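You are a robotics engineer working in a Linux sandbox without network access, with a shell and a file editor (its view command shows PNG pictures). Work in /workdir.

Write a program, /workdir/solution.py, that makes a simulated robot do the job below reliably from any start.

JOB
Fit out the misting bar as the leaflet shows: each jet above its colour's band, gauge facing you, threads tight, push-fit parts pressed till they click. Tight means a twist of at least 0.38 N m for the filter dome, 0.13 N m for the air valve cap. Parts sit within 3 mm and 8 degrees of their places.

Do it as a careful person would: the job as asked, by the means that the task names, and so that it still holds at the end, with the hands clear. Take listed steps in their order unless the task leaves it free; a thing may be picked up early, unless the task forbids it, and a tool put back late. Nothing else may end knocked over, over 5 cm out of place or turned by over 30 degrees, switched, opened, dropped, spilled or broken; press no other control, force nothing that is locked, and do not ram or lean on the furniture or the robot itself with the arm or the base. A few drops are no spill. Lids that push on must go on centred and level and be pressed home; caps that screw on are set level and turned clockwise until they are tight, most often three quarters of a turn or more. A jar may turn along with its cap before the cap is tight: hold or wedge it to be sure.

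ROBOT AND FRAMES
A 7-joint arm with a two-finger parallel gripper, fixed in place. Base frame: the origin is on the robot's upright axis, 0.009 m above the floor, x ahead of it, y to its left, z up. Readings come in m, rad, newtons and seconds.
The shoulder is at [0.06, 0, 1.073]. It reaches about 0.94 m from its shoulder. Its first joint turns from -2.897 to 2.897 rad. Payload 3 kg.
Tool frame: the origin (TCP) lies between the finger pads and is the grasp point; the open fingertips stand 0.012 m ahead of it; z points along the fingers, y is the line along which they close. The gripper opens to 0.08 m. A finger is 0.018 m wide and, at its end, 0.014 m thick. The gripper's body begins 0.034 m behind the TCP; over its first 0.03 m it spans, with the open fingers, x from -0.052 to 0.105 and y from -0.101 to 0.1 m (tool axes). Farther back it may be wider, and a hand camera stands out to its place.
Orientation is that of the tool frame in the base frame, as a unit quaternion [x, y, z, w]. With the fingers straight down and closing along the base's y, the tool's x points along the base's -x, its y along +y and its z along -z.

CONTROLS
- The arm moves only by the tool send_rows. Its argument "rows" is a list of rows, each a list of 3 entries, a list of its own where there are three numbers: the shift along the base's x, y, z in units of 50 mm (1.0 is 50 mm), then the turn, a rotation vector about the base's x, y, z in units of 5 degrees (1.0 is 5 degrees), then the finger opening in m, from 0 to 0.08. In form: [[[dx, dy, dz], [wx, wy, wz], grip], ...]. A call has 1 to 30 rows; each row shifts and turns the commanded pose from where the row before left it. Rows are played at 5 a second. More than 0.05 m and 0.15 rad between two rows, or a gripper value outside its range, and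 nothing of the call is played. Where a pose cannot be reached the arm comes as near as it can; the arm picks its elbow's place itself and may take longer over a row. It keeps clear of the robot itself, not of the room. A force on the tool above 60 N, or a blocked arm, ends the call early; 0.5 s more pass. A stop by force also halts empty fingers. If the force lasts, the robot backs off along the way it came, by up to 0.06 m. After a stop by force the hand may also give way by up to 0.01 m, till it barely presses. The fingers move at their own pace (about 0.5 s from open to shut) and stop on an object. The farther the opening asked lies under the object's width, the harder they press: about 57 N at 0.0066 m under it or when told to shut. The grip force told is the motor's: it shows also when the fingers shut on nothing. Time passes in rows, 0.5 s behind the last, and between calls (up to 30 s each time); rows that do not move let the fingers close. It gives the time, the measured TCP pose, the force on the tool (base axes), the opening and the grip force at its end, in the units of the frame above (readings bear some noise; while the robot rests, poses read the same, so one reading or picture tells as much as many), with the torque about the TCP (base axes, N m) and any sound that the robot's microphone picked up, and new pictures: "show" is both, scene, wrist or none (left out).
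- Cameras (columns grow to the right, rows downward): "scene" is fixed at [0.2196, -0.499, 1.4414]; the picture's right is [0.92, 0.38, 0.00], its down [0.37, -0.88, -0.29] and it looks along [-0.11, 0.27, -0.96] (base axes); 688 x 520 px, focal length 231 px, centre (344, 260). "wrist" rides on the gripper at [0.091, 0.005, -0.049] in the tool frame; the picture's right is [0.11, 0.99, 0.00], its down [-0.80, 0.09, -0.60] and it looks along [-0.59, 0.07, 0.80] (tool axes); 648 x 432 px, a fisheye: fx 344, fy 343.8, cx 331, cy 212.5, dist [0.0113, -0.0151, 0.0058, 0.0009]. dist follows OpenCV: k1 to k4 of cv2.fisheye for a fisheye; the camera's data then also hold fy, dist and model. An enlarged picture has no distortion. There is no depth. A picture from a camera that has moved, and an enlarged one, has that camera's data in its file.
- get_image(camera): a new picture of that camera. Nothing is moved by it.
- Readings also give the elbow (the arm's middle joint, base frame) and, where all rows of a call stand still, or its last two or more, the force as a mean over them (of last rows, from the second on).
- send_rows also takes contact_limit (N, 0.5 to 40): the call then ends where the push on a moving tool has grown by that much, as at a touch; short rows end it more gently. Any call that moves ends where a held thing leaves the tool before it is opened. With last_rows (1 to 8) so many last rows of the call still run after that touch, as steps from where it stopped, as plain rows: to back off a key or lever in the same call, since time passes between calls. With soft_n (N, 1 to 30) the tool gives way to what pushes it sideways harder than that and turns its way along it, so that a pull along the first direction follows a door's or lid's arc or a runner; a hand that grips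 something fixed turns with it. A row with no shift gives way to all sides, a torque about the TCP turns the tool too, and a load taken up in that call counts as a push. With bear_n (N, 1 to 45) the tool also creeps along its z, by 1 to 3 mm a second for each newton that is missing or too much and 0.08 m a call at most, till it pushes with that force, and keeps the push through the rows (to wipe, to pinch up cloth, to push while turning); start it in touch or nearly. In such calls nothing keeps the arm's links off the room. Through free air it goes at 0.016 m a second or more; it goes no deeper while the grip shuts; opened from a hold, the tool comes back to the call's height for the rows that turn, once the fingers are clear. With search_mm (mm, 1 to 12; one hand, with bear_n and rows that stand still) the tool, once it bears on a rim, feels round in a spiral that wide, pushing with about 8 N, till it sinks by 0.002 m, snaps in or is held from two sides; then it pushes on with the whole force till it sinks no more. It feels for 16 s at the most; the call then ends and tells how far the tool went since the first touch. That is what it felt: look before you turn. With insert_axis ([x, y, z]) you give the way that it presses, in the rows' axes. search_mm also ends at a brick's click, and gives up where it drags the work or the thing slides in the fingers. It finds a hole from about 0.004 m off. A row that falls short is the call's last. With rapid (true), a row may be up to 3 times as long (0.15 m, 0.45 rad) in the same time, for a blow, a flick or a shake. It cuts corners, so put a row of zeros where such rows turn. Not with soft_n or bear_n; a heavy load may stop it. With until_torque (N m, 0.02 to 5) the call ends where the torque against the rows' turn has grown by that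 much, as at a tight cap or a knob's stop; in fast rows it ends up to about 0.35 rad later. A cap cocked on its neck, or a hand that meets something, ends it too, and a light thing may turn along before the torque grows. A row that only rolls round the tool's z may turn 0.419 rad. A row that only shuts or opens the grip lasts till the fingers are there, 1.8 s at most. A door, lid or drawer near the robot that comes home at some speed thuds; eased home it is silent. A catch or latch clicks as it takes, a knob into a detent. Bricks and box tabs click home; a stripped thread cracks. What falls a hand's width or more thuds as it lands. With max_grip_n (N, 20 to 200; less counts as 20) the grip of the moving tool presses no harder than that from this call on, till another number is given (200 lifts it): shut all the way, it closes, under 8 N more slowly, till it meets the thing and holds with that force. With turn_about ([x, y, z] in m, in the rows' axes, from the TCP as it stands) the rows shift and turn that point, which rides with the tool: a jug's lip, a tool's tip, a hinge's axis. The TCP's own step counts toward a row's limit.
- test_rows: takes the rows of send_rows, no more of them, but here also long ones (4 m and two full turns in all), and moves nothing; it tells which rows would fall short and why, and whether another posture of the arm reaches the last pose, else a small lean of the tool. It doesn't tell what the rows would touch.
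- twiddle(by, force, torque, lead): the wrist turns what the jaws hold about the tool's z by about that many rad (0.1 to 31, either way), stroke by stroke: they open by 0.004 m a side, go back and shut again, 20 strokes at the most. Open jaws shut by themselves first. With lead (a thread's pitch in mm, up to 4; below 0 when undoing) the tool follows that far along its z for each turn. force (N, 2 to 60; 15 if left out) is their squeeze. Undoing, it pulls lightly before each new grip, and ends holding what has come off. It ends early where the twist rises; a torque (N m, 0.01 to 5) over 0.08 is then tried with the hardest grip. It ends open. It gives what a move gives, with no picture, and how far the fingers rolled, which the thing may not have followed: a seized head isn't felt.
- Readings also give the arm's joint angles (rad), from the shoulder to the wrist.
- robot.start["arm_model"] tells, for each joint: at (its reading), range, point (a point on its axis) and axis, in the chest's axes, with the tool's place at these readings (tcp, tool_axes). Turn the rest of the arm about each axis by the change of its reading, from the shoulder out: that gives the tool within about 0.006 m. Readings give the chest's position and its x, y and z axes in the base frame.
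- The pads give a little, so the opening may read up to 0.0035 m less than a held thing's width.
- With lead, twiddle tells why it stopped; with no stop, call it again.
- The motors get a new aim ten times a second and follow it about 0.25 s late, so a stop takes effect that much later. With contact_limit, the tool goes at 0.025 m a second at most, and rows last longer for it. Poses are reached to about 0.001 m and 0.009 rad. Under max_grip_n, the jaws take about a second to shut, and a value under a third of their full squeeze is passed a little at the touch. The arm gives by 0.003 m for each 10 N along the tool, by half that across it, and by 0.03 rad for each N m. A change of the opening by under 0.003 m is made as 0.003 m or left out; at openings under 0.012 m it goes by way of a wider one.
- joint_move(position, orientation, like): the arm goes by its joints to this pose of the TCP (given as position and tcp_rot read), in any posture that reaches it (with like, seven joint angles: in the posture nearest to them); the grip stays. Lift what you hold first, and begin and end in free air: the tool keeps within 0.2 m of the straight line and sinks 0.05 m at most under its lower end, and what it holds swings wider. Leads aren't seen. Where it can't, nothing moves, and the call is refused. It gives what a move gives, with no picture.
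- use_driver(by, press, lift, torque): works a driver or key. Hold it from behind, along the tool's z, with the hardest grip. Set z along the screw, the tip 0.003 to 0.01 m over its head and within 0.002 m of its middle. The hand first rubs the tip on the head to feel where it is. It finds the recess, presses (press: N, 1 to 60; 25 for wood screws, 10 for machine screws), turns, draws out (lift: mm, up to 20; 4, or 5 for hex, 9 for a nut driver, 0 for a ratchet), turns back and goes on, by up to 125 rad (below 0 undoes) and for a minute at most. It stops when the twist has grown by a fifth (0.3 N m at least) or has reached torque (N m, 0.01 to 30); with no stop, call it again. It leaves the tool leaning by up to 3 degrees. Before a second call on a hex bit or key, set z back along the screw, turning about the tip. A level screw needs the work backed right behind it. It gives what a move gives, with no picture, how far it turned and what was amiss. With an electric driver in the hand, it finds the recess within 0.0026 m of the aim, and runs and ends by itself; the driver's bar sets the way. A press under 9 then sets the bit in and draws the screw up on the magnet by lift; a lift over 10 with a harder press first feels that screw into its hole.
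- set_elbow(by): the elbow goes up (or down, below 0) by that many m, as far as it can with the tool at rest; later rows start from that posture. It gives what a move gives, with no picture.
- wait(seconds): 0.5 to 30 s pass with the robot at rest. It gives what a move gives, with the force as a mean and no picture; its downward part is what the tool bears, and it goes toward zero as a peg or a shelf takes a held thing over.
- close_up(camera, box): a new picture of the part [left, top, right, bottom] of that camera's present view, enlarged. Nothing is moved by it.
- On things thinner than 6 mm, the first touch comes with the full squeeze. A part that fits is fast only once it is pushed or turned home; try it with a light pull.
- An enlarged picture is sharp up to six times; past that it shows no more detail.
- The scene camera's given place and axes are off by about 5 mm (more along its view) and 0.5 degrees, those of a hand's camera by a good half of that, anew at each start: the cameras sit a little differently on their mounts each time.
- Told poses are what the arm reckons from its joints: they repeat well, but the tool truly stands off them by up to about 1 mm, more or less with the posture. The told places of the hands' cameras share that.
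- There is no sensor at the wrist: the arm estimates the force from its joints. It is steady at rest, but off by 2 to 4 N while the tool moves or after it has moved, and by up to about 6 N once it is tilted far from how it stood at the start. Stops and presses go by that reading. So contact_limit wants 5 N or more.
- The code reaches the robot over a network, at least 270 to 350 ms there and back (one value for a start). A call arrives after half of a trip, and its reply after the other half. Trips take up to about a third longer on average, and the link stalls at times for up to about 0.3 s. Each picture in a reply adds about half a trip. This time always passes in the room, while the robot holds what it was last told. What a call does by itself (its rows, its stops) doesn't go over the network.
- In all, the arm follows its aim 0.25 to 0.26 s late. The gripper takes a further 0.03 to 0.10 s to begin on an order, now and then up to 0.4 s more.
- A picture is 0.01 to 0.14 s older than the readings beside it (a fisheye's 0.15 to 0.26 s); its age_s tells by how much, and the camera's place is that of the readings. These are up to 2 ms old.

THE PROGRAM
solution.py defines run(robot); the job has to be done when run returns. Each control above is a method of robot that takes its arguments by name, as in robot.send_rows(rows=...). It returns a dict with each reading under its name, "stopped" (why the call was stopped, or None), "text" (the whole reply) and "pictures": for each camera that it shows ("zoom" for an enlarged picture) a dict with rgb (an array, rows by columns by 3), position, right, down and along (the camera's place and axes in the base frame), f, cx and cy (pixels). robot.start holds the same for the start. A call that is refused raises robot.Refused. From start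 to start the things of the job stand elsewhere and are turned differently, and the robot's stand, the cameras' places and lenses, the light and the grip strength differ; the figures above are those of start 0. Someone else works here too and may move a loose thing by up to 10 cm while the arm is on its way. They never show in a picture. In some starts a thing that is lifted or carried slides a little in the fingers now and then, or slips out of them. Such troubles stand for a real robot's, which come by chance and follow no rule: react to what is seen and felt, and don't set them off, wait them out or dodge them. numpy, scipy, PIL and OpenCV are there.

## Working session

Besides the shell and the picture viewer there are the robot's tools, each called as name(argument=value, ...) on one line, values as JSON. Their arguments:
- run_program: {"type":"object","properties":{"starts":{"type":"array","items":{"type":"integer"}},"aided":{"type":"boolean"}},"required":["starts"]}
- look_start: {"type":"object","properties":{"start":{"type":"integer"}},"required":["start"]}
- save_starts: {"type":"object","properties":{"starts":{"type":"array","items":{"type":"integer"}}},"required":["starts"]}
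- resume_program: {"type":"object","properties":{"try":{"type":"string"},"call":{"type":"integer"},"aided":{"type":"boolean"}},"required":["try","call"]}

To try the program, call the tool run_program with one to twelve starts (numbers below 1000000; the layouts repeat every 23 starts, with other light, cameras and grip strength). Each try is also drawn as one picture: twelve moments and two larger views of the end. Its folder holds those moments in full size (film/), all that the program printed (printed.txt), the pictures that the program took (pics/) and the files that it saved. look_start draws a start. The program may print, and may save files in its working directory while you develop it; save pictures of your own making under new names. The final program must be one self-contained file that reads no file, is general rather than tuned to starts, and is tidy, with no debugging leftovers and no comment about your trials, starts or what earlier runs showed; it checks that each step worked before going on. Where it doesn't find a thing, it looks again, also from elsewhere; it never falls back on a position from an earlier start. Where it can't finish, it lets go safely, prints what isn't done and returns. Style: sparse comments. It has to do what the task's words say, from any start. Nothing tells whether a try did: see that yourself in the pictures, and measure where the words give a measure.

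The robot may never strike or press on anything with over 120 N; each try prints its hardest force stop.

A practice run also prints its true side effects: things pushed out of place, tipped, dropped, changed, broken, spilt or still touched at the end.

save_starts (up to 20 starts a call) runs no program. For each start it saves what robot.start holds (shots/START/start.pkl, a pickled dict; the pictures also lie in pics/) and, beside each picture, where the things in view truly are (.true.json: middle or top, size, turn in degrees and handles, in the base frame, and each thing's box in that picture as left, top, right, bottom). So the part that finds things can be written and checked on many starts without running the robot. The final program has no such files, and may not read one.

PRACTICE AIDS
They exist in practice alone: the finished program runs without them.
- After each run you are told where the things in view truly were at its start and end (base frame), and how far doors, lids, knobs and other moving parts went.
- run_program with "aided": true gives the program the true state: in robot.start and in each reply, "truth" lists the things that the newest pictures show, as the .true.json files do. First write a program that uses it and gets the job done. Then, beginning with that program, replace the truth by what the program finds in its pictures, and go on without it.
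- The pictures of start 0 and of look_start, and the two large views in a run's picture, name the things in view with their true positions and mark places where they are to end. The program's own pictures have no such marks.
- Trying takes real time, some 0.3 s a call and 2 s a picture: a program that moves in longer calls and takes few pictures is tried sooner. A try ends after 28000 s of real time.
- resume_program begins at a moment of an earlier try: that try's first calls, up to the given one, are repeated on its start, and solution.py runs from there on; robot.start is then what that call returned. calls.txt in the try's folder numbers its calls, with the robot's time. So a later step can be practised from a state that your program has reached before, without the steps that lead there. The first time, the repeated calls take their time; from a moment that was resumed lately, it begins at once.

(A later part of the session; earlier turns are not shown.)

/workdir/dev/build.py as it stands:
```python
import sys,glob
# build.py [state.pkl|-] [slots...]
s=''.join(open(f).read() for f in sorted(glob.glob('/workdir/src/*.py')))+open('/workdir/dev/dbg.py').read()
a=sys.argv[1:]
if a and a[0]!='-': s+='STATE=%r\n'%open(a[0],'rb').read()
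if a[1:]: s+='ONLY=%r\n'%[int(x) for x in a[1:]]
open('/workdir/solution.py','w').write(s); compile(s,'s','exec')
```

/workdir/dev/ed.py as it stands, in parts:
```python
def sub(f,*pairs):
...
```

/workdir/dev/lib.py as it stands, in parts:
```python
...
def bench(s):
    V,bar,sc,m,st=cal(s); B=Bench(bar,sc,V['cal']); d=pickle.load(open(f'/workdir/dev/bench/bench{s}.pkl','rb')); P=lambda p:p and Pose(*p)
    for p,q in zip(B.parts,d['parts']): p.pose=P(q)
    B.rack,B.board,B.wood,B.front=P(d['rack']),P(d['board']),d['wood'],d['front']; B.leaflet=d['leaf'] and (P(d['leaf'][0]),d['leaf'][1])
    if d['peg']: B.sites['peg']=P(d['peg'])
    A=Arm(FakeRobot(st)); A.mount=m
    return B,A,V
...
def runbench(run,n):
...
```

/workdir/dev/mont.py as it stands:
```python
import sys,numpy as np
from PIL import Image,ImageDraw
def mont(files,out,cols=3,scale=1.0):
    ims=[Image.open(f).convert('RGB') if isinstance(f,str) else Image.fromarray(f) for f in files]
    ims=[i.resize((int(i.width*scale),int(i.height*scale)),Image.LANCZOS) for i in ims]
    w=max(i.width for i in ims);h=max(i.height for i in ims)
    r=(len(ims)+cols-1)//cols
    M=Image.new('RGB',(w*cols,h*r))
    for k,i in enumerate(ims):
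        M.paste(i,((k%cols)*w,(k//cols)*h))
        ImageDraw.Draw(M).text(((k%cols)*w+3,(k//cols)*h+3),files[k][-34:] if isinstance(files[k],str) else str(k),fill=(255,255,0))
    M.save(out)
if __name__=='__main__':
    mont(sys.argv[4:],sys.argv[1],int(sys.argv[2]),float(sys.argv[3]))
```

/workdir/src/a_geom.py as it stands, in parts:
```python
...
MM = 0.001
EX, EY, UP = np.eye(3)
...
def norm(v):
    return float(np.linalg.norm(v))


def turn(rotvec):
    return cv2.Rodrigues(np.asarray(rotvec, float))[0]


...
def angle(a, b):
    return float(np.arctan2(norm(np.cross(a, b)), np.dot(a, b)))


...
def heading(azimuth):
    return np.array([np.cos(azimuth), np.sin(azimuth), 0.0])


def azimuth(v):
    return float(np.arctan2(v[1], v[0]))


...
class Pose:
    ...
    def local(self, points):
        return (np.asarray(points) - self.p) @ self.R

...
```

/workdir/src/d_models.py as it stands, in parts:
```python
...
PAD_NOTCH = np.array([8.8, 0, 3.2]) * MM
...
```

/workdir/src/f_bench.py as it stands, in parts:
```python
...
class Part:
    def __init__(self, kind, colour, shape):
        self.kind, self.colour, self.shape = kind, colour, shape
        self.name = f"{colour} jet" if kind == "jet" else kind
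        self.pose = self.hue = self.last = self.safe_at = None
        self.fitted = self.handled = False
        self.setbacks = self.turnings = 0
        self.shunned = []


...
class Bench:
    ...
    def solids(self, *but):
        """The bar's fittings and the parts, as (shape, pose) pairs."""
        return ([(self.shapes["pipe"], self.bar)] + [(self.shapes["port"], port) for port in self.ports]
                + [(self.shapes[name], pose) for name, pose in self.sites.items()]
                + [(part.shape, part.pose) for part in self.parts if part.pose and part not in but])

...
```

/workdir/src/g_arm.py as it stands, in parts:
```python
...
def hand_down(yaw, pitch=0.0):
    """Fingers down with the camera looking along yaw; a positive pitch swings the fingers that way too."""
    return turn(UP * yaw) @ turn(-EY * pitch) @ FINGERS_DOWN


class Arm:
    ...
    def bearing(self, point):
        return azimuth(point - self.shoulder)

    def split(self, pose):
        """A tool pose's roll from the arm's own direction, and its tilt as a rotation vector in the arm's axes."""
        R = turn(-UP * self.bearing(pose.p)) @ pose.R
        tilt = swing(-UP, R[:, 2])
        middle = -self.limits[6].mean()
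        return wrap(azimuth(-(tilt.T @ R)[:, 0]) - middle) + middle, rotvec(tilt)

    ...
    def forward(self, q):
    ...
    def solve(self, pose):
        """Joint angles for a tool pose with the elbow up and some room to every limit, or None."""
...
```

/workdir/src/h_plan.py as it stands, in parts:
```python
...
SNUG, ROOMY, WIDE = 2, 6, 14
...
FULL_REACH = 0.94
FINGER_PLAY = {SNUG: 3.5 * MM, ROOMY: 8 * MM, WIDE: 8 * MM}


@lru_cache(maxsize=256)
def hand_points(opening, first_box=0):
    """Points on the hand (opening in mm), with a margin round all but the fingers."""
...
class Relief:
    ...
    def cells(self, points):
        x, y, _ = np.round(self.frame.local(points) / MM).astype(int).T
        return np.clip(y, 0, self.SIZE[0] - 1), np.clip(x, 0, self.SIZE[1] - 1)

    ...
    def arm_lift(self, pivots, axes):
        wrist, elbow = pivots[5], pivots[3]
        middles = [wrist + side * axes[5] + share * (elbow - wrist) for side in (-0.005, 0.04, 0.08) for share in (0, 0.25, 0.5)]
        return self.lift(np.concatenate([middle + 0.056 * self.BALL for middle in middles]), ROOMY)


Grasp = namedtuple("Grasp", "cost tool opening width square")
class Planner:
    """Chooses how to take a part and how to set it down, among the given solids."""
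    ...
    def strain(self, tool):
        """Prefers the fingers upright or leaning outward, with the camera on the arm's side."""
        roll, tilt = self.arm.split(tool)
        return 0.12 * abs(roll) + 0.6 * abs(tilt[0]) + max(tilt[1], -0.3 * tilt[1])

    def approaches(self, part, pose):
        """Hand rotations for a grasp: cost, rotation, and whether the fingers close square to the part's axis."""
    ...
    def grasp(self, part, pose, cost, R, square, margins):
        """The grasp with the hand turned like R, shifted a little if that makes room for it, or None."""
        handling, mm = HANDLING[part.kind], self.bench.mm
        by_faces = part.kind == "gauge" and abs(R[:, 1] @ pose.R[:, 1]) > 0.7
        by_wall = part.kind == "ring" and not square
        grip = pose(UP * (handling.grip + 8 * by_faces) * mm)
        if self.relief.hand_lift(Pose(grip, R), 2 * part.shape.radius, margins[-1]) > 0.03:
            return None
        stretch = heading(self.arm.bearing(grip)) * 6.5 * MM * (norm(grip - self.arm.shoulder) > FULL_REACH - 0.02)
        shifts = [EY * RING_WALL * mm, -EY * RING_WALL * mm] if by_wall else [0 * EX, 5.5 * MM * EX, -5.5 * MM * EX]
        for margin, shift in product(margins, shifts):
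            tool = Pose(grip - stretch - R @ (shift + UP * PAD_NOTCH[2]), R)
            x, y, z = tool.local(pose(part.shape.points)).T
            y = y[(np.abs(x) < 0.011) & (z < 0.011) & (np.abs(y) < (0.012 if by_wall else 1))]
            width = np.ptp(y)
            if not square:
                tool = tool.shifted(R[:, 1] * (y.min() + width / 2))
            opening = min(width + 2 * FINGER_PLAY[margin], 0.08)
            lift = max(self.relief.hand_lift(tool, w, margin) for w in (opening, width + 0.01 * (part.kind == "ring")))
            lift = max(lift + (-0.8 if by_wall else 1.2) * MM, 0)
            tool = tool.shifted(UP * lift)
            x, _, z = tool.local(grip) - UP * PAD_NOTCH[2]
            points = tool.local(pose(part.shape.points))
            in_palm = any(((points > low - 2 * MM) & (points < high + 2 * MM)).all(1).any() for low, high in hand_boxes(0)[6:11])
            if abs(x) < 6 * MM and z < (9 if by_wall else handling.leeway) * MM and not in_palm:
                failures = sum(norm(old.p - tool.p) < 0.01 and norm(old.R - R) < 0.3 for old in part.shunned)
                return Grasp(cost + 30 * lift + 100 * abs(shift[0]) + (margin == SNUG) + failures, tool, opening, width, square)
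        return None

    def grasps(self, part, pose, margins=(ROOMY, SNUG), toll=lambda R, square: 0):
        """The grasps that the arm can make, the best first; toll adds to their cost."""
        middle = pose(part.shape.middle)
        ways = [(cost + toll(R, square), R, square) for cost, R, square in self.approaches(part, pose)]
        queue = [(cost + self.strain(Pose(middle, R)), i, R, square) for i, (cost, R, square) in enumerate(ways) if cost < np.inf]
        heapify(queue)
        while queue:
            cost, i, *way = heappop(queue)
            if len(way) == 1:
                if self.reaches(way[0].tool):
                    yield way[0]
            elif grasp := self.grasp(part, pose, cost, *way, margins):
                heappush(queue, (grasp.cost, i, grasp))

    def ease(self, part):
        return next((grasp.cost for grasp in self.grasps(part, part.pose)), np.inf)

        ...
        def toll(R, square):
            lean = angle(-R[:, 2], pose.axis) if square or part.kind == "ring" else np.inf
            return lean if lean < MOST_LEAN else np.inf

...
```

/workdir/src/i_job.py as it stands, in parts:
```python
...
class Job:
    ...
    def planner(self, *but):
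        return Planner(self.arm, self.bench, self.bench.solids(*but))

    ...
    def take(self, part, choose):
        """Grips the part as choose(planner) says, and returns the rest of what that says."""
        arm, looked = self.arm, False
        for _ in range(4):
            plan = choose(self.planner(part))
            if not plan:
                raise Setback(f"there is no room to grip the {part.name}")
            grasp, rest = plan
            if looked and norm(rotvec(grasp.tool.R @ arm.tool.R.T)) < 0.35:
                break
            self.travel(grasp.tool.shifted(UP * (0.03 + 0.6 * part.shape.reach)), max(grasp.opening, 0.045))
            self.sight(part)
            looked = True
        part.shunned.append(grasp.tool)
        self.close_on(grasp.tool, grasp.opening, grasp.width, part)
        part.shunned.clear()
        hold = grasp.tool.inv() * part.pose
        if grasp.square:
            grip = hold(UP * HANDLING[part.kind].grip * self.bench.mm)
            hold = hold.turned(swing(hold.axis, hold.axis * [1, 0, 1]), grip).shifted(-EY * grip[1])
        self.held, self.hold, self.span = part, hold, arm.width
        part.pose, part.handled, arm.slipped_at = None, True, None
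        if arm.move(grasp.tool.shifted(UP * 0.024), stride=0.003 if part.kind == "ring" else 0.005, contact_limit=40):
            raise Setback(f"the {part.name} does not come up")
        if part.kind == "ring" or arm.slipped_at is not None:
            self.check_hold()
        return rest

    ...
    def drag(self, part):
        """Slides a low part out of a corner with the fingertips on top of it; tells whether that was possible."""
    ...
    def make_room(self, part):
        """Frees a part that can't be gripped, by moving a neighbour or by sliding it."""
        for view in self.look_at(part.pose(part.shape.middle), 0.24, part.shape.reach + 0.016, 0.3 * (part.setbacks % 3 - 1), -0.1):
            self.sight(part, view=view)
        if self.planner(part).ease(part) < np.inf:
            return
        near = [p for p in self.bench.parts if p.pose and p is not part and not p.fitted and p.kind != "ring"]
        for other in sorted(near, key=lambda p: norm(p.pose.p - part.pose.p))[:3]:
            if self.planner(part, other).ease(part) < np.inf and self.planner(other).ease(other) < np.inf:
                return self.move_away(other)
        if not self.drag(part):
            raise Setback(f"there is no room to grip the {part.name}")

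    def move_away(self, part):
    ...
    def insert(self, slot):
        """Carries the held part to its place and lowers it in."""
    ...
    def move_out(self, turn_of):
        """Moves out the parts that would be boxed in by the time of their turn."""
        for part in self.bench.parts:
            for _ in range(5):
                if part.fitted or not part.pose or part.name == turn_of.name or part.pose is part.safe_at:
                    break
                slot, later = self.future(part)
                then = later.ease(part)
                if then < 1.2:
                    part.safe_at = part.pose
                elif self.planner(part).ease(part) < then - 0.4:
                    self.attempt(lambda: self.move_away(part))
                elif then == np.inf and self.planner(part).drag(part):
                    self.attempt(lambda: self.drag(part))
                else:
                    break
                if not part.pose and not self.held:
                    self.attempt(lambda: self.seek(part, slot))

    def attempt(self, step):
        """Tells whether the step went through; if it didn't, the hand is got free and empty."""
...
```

View /workdir/runs/043_start8/pics/000_wrist.png

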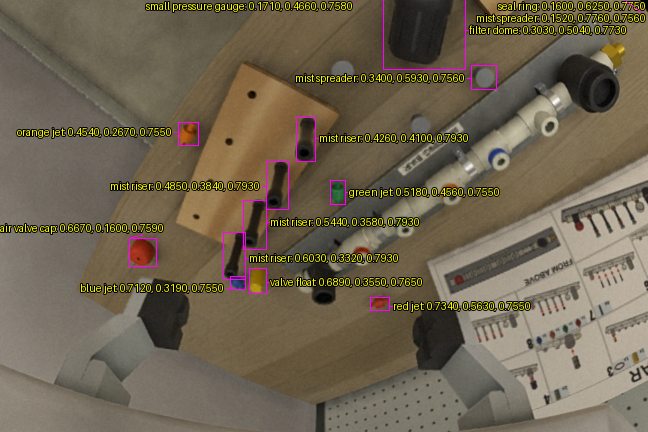

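View /workdir/runs/043_start8/pics/000_scene.png

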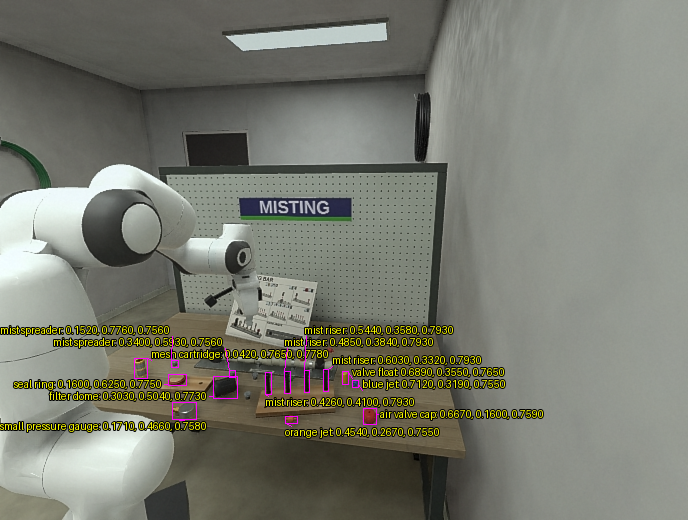

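```bash
cd /workdir/dev; cat > t7.py <<'E'
from lib import *
B,A,V=bench(8)
part=[p for p in B.parts if p.name=='red jet'][0]
print(part.pose.p, part.pose.axis, B.level, norm(part.pose(UP*.0165)-A.shoulder))
P=Planner(A,B,B.solids(part))
print('ease',P.ease(part))
pose=part.pose
n=0
for cost,R,sq in P.approaches(part,pose):
    g=P.grasp(part,pose,cost,R,sq,(ROOMY,SNUG))
    if g:
        q=A.solve(g.tool)
        if q is not None:
            print('%.2f'%g.cost,sq,np.degrees(angle(g.tool.axis,-UP)).round(), A.split(g.tool),q, P.relief.arm_lift(*A.forward(q)[1:]))
        n+=1
print(n)
E
python t7.py; grep -n "red jet" ../runs/023_start8/log.txt | head
```

```text
[0.7255 0.5774 0.7547] [ 0.5191 -0.8547 -0.0003] 0.7464098392098322 0.934347217023591
ease inf
165
443:== #399 slot 13 red jet [271.9 150.1   8.4] tilt 89.6 az -21
444:SETBACK advance there is no room to grip the red jet
447:== #401 slot 13 red jet [271.9 150.1   8.4] tilt 89.6 az -21
448:SETBACK advance there is no room to grip the red jet
451:== #403 slot 13 red jet [271.9 150.1   8.4] tilt 89.6 az -21
452:SETBACK advance there is no room to grip the red jet
455:== #405 slot 13 red jet [271.9 150.1   8.4] tilt 89.6 az -21
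456:SETBACK advance there is no room to grip the red jet
459:== #407 slot 13 red jet [271.9 150.1   8.4] tilt 89.6 az -21
460:SETBACK advance there is no room to grip the red jet
```

```bash
cd /workdir/dev; cat > t7.py <<'E'
from lib import *
B,A,V=bench(8)
part=[p for p in B.parts if p.name=='red jet'][0]
P=Planner(A,B,B.solids(part))
pose=part.pose; grip=pose(UP*.0165); b=A.bearing(grip)
print(A.limits, np.linalg.norm(np.diff(A.pivots[[1, 3, 5]], axis=0), axis=1), A.rest_tool.local(A.pivots[5]))
for p in B.parts: print(p.name,(B.bar.local(p.pose.p)*1e3).round())
for roll in np.radians([0,-20,20,-40,40,180,160,200,140]):
  for lean in range(10,60,2):
    R=hand_down(b+roll,np.radians(lean)*(1 if abs(roll)<1.6 else -1))
    tool=Pose(grip-heading(b)*.0065-R@UP*.0032+UP*.004,R)
    q=A.solve(tool)
    if q is not None:
        pts=tool(hand_points(45)); h=P.relief.maps[ROOMY][P.relief.cells(pts)]+B.level-pts[:,2]
        print(np.degrees(roll),lean,q,'hand %.3f arm %.3f'%(h.max(),P.relief.arm_lift(*A.forward(q)[1:])), (hand_points(45)[h.argmax()]*1e3).round(), (B.bar.local(pts[h.argmax()])*1e3).round()); break
E
python t7.py
```

```text
[[-2.8623  2.8623]
 [-1.7279  1.7279]
 [-2.8623  2.8623]
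 [ 0.1047  3.0369]
 [-2.8623  2.8623]
 [-0.576   3.1241]
 [-3.6477  2.0769]] [0.3266 0.3927] [ 0.0532 -0.0701 -0.207 ]
float [379. -46.  -0.]
ring [-205. -158.   26.]
cartridge [-383. -120.    0.]
cap [ 482. -215.   -1.]
dome [ -45. -188.   29.]
gauge [-134. -280.   10.]
riser [ 138. -164.    5.]
spreader [-303.  -45.   -1.]
riser [ 200. -149.    5.]
spreader [  70. -180.   -0.]
riser [ 263. -133.    5.]
spreader [ 48. -76.  -1.]
riser [ 325. -117.    5.]
spreader [-44. -73.  -0.]
blue jet [422. -44.   7.]
orange jet [ 231. -262.    8.]
green jet [192. -60.   8.]
red jet [271. 151.   8.]
0.0 28 [ 0.6962  1.4444 -0.0001  0.6698 -0.0001  0.5387  0.0002] hand 0.074 arm -0.023 [111. -23. -52.] [282.  13.   9.]
-20.0 32 [ 0.7519  1.4291 -0.0985  0.7139 -0.251   0.4966  0.6071] hand 0.080 arm -0.020 [-22. 104. -32.] [197. 194.  54.]
20.0 32 [ 0.6404  1.4283  0.0984  0.7155  0.251   0.4958 -0.607 ] hand 0.083 arm -0.017 [111.  15. -52.] [287.  14.   0.]
-40.0 44 [ 0.8376  1.4863 -0.2474  0.6333 -0.607   0.5875  1.3214] hand 0.117 arm 0.015 [  7. 104. -32.] [198. 203.  33.]
40.0 44 [ 0.5542  1.4843  0.2476  0.6373  0.6079  0.5857 -1.3227] hand 0.063 arm -0.014 [111.  23. -59.] [322.  19. -20.]
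180.0 28 [ 0.6959  1.4443 -0.      0.6702  0.      0.5385 -3.1417] hand 0.026 arm -0.023 [  22. -104.  -32.] [184. 163.  54.]
160.0 32 [ 0.7517  1.4282 -0.0985  0.7156 -0.2511  0.4957 -2.5345] hand 0.080 arm -0.020 [  22. -104.  -32.] [197. 194.  54.]
200.0 32 [ 0.4806  1.4801  0.4615  0.7035 -0.2955  0.5039 -3.5477] hand 0.023 arm -0.015 [ -85.  -37. -107.] [266.   4.  61.]
140.0 44 [ 0.8378  1.4843 -0.2477  0.6371 -0.608   0.5858 -1.8189] hand 0.117 arm 0.017 [  -7. -104.  -32.] [198. 203.  33.]
```

```bash
cd /workdir/dev; cat > t7.py <<'E'
from lib import *
B,A,V=bench(8)
part=[p for p in B.parts if p.name=='red jet'][0]
P=Planner(A,B,B.solids(part))
pose=part.pose; grip=pose(UP*.0165); b=A.bearing(grip)
t=time.time(); P.ease(part); print(time.time()-t)
print(np.degrees(azimuth(pose.axis)-b))
for yaw in np.radians(np.arange(170,215,3)):
  for lean in range(26,50,3):
   for roll in (-.15,-.07,0,.07,.15):
    R=turn(heading(b+yaw)*roll)@hand_down(b+yaw,-np.radians(lean))
    g=P.grasp(part,pose,0,R,False,(ROOMY,SNUG))
    if g:
        q=A.solve(g.tool)
        print(np.degrees(yaw).round(),lean,roll,'%.2f'%g.cost,'w%.3f'%g.width,q,None if q is None else P.relief.arm_lift(*A.forward(q)[1:]))
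E
python t7.py
```

```text
1.323582410812378
-98.60944438289783
188.0 26 -0.07 1.69 w0.033 None None
188.0 32 0 1.62 w0.033 [ 0.6731  1.4371  0.0435  0.7108  0.107   0.4445 -3.3942] -0.016743784567728293
191.0 26 -0.07 1.69 w0.033 None None
191.0 26 0 1.62 w0.033 None None
191.0 29 0 1.62 w0.033 None None
191.0 32 0 1.62 w0.033 [ 0.6654  1.4509  0.058   0.6831  0.1435  0.4667 -3.4836] -0.013070325586834075
194.0 26 -0.07 1.69 w0.033 None None
194.0 26 0 1.62 w0.033 None None
194.0 26 0.07 1.69 w0.033 None None
```

```bash
cd /workdir/dev; sed -i 's/^B,A,V=bench(8)/import lib; lib.FULL_REACH=2\nB,A,V=bench(8)/' t7.py; python t7.py | grep -v None
```

```text
1.2817611694335938
-98.60944438289783
182.0 38 -0.07 1.25 w0.034 [ 0.6658  1.4025  0.068   0.8251  0.1378  0.258  -3.3156] -0.00939770592374145
185.0 32 -0.07 1.22 w0.033 [ 0.6654  1.4619  0.0594  0.6577  0.1474  0.4784 -3.3616] -0.013721584791411057
188.0 29 0 1.78 w0.033 [ 0.6757  1.4475  0.0342  0.6673  0.09    0.5287 -3.3722] -0.02024850200575712
188.0 32 0 1.22 w0.033 [ 0.6744  1.4562  0.0422  0.67    0.1044  0.4662 -3.39  ] -0.014297984433252142
191.0 32 0.07 1.22 w0.033 [ 0.6831  1.4466  0.0254  0.6919  0.0622  0.4439 -3.4192] -0.017063738289307406
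```

```bash
cd /workdir; cat dev/ed.py; python - <<'E'
import sys; sys.path.insert(0,'/workdir/dev')
from ed import sub
sub('f_bench.py',("self.fitted = self.handled = False","self.fitted = self.handled = self.cornered = False"))
sub('h_plan.py',
("""        stretch = heading(self.arm.bearing(grip)) * 6.5 * MM * (norm(grip - self.arm.shoulder) > FULL_REACH - 0.02)
""","""        stretches = (6.5 * MM, 0) if norm(grip - self.arm.shoulder) > FULL_REACH - 0.02 else (0,)
"""),
("""        for margin, shift in product(margins, shifts):
            tool = Pose(grip - stretch - R @ (shift + UP * PAD_NOTCH[2]), R)
""","""        for margin, stretch, shift in product(margins, stretches, shifts):
            tool = Pose(grip - heading(self.arm.bearing(grip)) * stretch - R @ (shift + UP * PAD_NOTCH[2]), R)
"""),
("""        ways = [(cost + toll(R, square), R, square) for cost, R, square in self.approaches(part, pose)]
        queue = [(cost + self.strain(Pose(middle, R)), i, R, square) for i, (cost, R, square) in enumerate(ways) if cost < np.inf]
""","""        ways = [(cost + toll(R, square), R, square) for cost, R, square in self.approaches(part, pose)]
        if part.cornered and pose is part.pose:
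            ways += [(cost + 0.5, nudge @ R, square) for cost, R, square in ways for nudge in NUDGES]
        queue = [(cost + self.strain(Pose(middle, R)), i, R, square) for i, (cost, R, square) in enumerate(ways) if cost < np.inf]
"""),
("FINGER_PLAY = {SNUG: 3.5 * MM, ROOMY: 8 * MM, WIDE: 8 * MM}\n","FINGER_PLAY = {SNUG: 3.5 * MM, ROOMY: 8 * MM, WIDE: 8 * MM}\nNUDGES = [turn(v) for v in np.random.default_rng(0).uniform(-1, 1, (20, 3)) * (0.07, 0.07, 0.13)]\n"))
sub('i_job.py',
("""                then = later.ease(part)
""","""                then = np.inf if part.cornered else later.ease(part)
"""),
("""                elif then == np.inf and self.planner(part).drag(part):
                    self.attempt(lambda: self.drag(part))
                else:
                    break
""","""                elif then < np.inf or part.cornered:
                    break
                elif self.planner(part).drag(part):
                    self.attempt(lambda: self.drag(part))
                else:
                    part.cornered = True
"""),
("""        if not self.drag(part):
            raise""","""        if not self.drag(part):
            part.cornered = True
            raise"""),
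("part.pose, part.handled, arm.slipped_at = None, True, None","part.pose, part.handled, part.cornered, arm.slipped_at = None, True, False, None"))
E
cd dev; cat > t7.py <<'E'
from lib import *
import glob
for B,A in (bench(8)[:2], runbench('038_start31',int(sorted(glob.glob('../runs/038_start31/s*.pkl'))[0][-7:-4])), runbench('023_start8',int(sorted(glob.glob('../runs/023_start8/s*.pkl'))[0][-7:-4]))):
    part=[p for p in B.parts if p.name=='red jet'][0]; part.cornered=True
    print(B.bar.local(B.leaflet[0]([B.leaflet[1],0,0])), B.bar.local(part.pose.p))
    P=Planner(A,B,B.solids(part)); t=time.time()
    for g in P.grasps(part,part.pose): print('%.2f'%g.cost,g.width,np.degrees(A.split(g.tool)[0]),np.degrees(A.split(g.tool)[1]), g.tool.local(part.pose(UP*.0165))*1e3)
    print(time.time()-t)
E
python t7.py
```

```text
def sub(f,*pairs):
    f='/workdir/'+(f if '/' in f else 'src/'+f); s=open(f).read()
    for a,b in pairs:
        if isinstance(a,tuple):
            i=s.index(a[0]); j=s.index(a[1],i) if a[1] else len(s); s=s[:i]+b+s[j:]
        else:
            assert a in s,a; s=s.replace(a,b)
    open(f,'w').write(s)
[0.1755 0.1218 0.    ] [0.2714 0.1508 0.0083]
2.86 0.033485550261892046 186.40084815363815 [  3.9019 -34.7818   0.    ] [-4.4779  0.0799 10.1045]
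3.36 0.03343146518095295 186.45164945043686 [  5.8915 -33.8955   0.    ] [-4.034   0.3398  9.6403]
3.36 0.033269027229627435 187.62557535468383 [  8.2321 -31.9764   0.    ] [-3.6548  0.5667  9.4829]
3.74 0.03333850015209353 188.93112599019787 [  3.8694 -31.6348   0.    ] [-1.2335  0.05    9.1414]
3.76 0.033451420075003194 186.93211613172502 [  4.0963 -30.8386   0.    ] [-1.7466  0.108  10.0529]
39.8763964176178
[0.1755 0.1218 0.    ] [0.2714 0.1498 0.0083]
2.85 0.03353001716813711 186.1194411001986 [  3.7311 -34.8006   0.    ] [-4.4288  0.0569 10.0459]
2.87 0.03329806340802556 189.77818726799637 [  4.0033 -28.3681   0.    ] [ 2.0332 -0.0268 10.3083]
3.35 0.03345779092175902 186.17131347917515 [  5.7211 -33.9148   0.    ] [-3.9733  0.3126  9.5659]
3.35 0.03327787376734841 187.34183788451455 [  8.0805 -31.9971   0.    ] [-3.5438  0.5317  9.329 ]
3.38 0.03353001716813711 186.15119640531526 [  3.3217 -30.8215   0.    ] [ 1.6342  0.0569 10.2138]
3.73 0.03339251099939204 188.65401725500914 [  3.7009 -31.6606   0.    ] [-1.1249  0.0302  8.9895]
3.73 0.033213600666353496 190.49779019996038 [  5.3523 -30.2665   0.    ] [-0.7856  0.088   8.5238]
3.75 0.03345779092175902 186.26206683315834 [  5.3117 -29.9343   0.    ] [-1.2535  0.1676  9.3367]
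3.76 0.033492957759189465 186.65617035322788 [  3.9274 -30.8588   0.    ] [-1.6544  0.0828  9.9211]
3.98 0.033372079713764935 183.8941893452063 [  8.1281 -31.4385   0.    ] [-4.0583  0.8576 10.2286]
4.00 0.03361129263548476 176.5073124260312 [  5.1709 -39.548    0.    ] [-5.687   1.1488 10.381 ]
36.888803243637085
[0.1765 0.1277 0.    ] [0.2719 0.1501 0.0084]
2.21 0.03349423940483374 186.65271900852406 [  3.5914 -30.7913   0.    ] [-0.9215  0.0754  8.684 ]
3.27 0.03356638574469545 185.14963474623931 [  2.8429 -36.3404   0.    ] [-2.963   0.0229  7.6532]
3.29 0.033555830784618434 178.0395822266186 [  3.4238 -31.5866   0.    ] [-3.7214  0.5826  9.5571]
3.32 0.03355583078461843 177.87583514248067 [  3.2486 -35.5873   0.    ] [-4.2624  0.5963  9.4315]
3.32 0.033498745884940354 186.81895801584983 [  1.1571 -36.0821   0.    ] [-4.1506 -0.3158  9.3877]
3.35 0.033432292855704024 186.69097789187634 [  6.0366 -33.8776   0.    ] [-3.9491  0.3304  9.5169]
3.36 0.03326295871440356 187.86761090651126 [  8.3619 -31.9567   0.    ] [-3.5504  0.5485  9.3206]
3.70 0.03359784664574309 184.11289905494684 [  2.0031 -33.7292   0.    ] [-1.1189  0.0357  8.7476]
3.70 0.03356638574469545 185.14229411709763 [  2.4859 -32.3563   0.    ] [-1.0067  0.0448  8.6889]
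3.72 0.03358571060958143 183.43610163349766 [  3.396  -31.9619   0.    ] [-1.3023  0.1174  9.1611]
3.73 0.033498745884940354 186.7075381880211 [  0.6639 -32.1105   0.    ] [-1.7394 -0.1219  9.9085]
3.73 0.033624846261721436 181.0503280069836 [  1.1812 -36.6722   0.    ] [-2.0264  0.0507  9.7299]
3.73 0.03335143750606578 189.16789589796542 [  4.0121 -31.6126   0.    ] [-1.1311  0.0498  8.9719]
3.74 0.03358571060958143 183.38475324080753 [  3.6245 -35.9558   0.    ] [-1.6446  0.1139  9.3245]
3.84 0.033597846645743085 184.1127110084501 [  1.7216 -29.7392   0.    ] [ 1.8583 -0.0031 10.0504]
3.91 0.0332646953418486 190.09742022827317 [  0.6554 -33.1664   0.    ] [-3.922  -0.5762  9.8858]
3.98 0.03334570141528448 184.41681560855739 [  8.4028 -31.3383   0.    ] [-4.0584  0.8648 10.226 ]
4.01 0.03357058576772752 177.0258658672399 [  5.5349 -39.4854   0.    ] [-5.6908  1.1699 10.3847]
32.78937745094299
```

```bash
cd /workdir; python - <<'E'
import sys; sys.path.insert(0,'/workdir/dev')
from ed import sub
sub('h_plan.py',
("z < (9 if by_wall else handling.leeway) * MM and not in_palm","z < leeway * MM and not in_palm"),
("""        grip = pose(UP * (handling.grip + 8 * by_faces) * mm)
""","""        leeway = 9 if by_wall else handling.leeway - 1.5 * (abs(R[:, 1] @ pose.axis) > 0.9)
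        grip = pose(UP * (handling.grip + 8 * by_faces) * mm)
"""))
E
cd dev; python t7.py | cut -c1-150 | awk 'NR<8 || /^\[/ || NF==1'; time python t6.py
```

```text
[0.1755 0.1218 0.    ] [0.2714 0.1508 0.0083]
31.3885555267334
[0.1755 0.1218 0.    ] [0.2714 0.1498 0.0083]
3.73 0.033213600666353496 190.49779019996038 [  5.3523 -30.2665   0.    ] [-0.7856  0.088   8.5238]
30.760015964508057
[0.1765 0.1277 0.    ] [0.2719 0.1501 0.0084]
2.21 0.03349423940483374 186.65271900852406 [  3.5914 -30.7913   0.    ] [-0.9215  0.0754  8.684 ]
33.371217012405396
0 16s @0jet:D1.3x @0jet:D3.5x
1 19s gau:D2.5x jet:D1.1x
3 23s @0spr:D0.0 jet:D1.6
2 39s DRAG@0spreader[ -4. -12.   0.] @0spr:D0.8 jet:D1.2x jet:D1.9x
5 17s @0jet:D2.1x @6spr:D0.8
4 31s @0jet:D1.5x jet:D1.2x
6 14s @0jet:D3.1x
7 43s DRAG@0red jet[-4. -7.  0.] @0jet:D3.8x jet:D1.6x jet:D2.3x
9 13s jet:3.0
10 13s @0jet:D3.0x
11 13s @0spr:D0.4 jet:2.9
12 10s dom:2.6
13 21s @0spr:D0.6 DRAG@0blue jet[ 25. -17.   0.] @0jet:D1.6x
14 15s @0jet:D1.6x dom:2.6 jet:2.7 jet:2.7
15 39s @0cap:D1.6 @0spr:D0.5 jet:D3.2x jet:D1.6x
16 14s jet:2.4 jet:2.4
17 24s @0dom:D0.7 @0gau:D1.9x @0jet:D2.9x jet:D1.4x
18 12s gau:D1.5x jet:2.9
19 14s dom:D1.1
20 29s jet:D1.3x jet:D1.7x
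21 26s DRAG@0spreader[-30. -33.   0.] DRAG@0red jet[-40.  21.   0.] @0jet:D2.6x dom:D1.4 gau:D1.1 jet:2.8 jet:D1.2x
22 54s DRAG@0blue jet[-43.  12.   0.] @7jet:D0.8 jet:D2.4x jet:D2.7x
Still running in the background as job /tmp/bash_jobs.1000/1e6ba0327da1 (pid 9024).
```

```bash
cd /workdir; kill -- -$(cat /tmp/bash_jobs.1000/1e6ba0327da1/pid); python - <<'E'
import sys; sys.path.insert(0,'/workdir/dev')
from ed import sub
sub('h_plan.py',
("z < leeway * MM and not in_palm","z < (9 if by_wall else handling.leeway) * MM and not in_palm"),
("""        leeway = 9 if by_wall else handling.leeway - 1.5 * (abs(R[:, 1] @ pose.axis) > 0.9)
""",""),
("""                return Grasp(cost + 30 * lift + 100 * abs(shift[0]) + (margin == SNUG) + failures, tool, opening, width, square)
""","""                cost += 30 * lift + 100 * abs(shift[0]) + 300 * max(z - 5.5 * MM, 0) * (not square and not by_wall)
                return Grasp(cost + (margin == SNUG) + failures, tool, opening, width, square)
"""))
E
cd dev; time timeout 500 python t6.py 8 7; cd ..; python dev/build.py -
```

```text
8 29s @0jet:D3.2x jet:D1.5x
7 46s DRAG@0red jet[-4. -7.  0.] @0jet:D4.2x jet:D1.6x jet:D2.3x
real	0m46.903s
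user	1m19.731s
sys	0m0.384s
```

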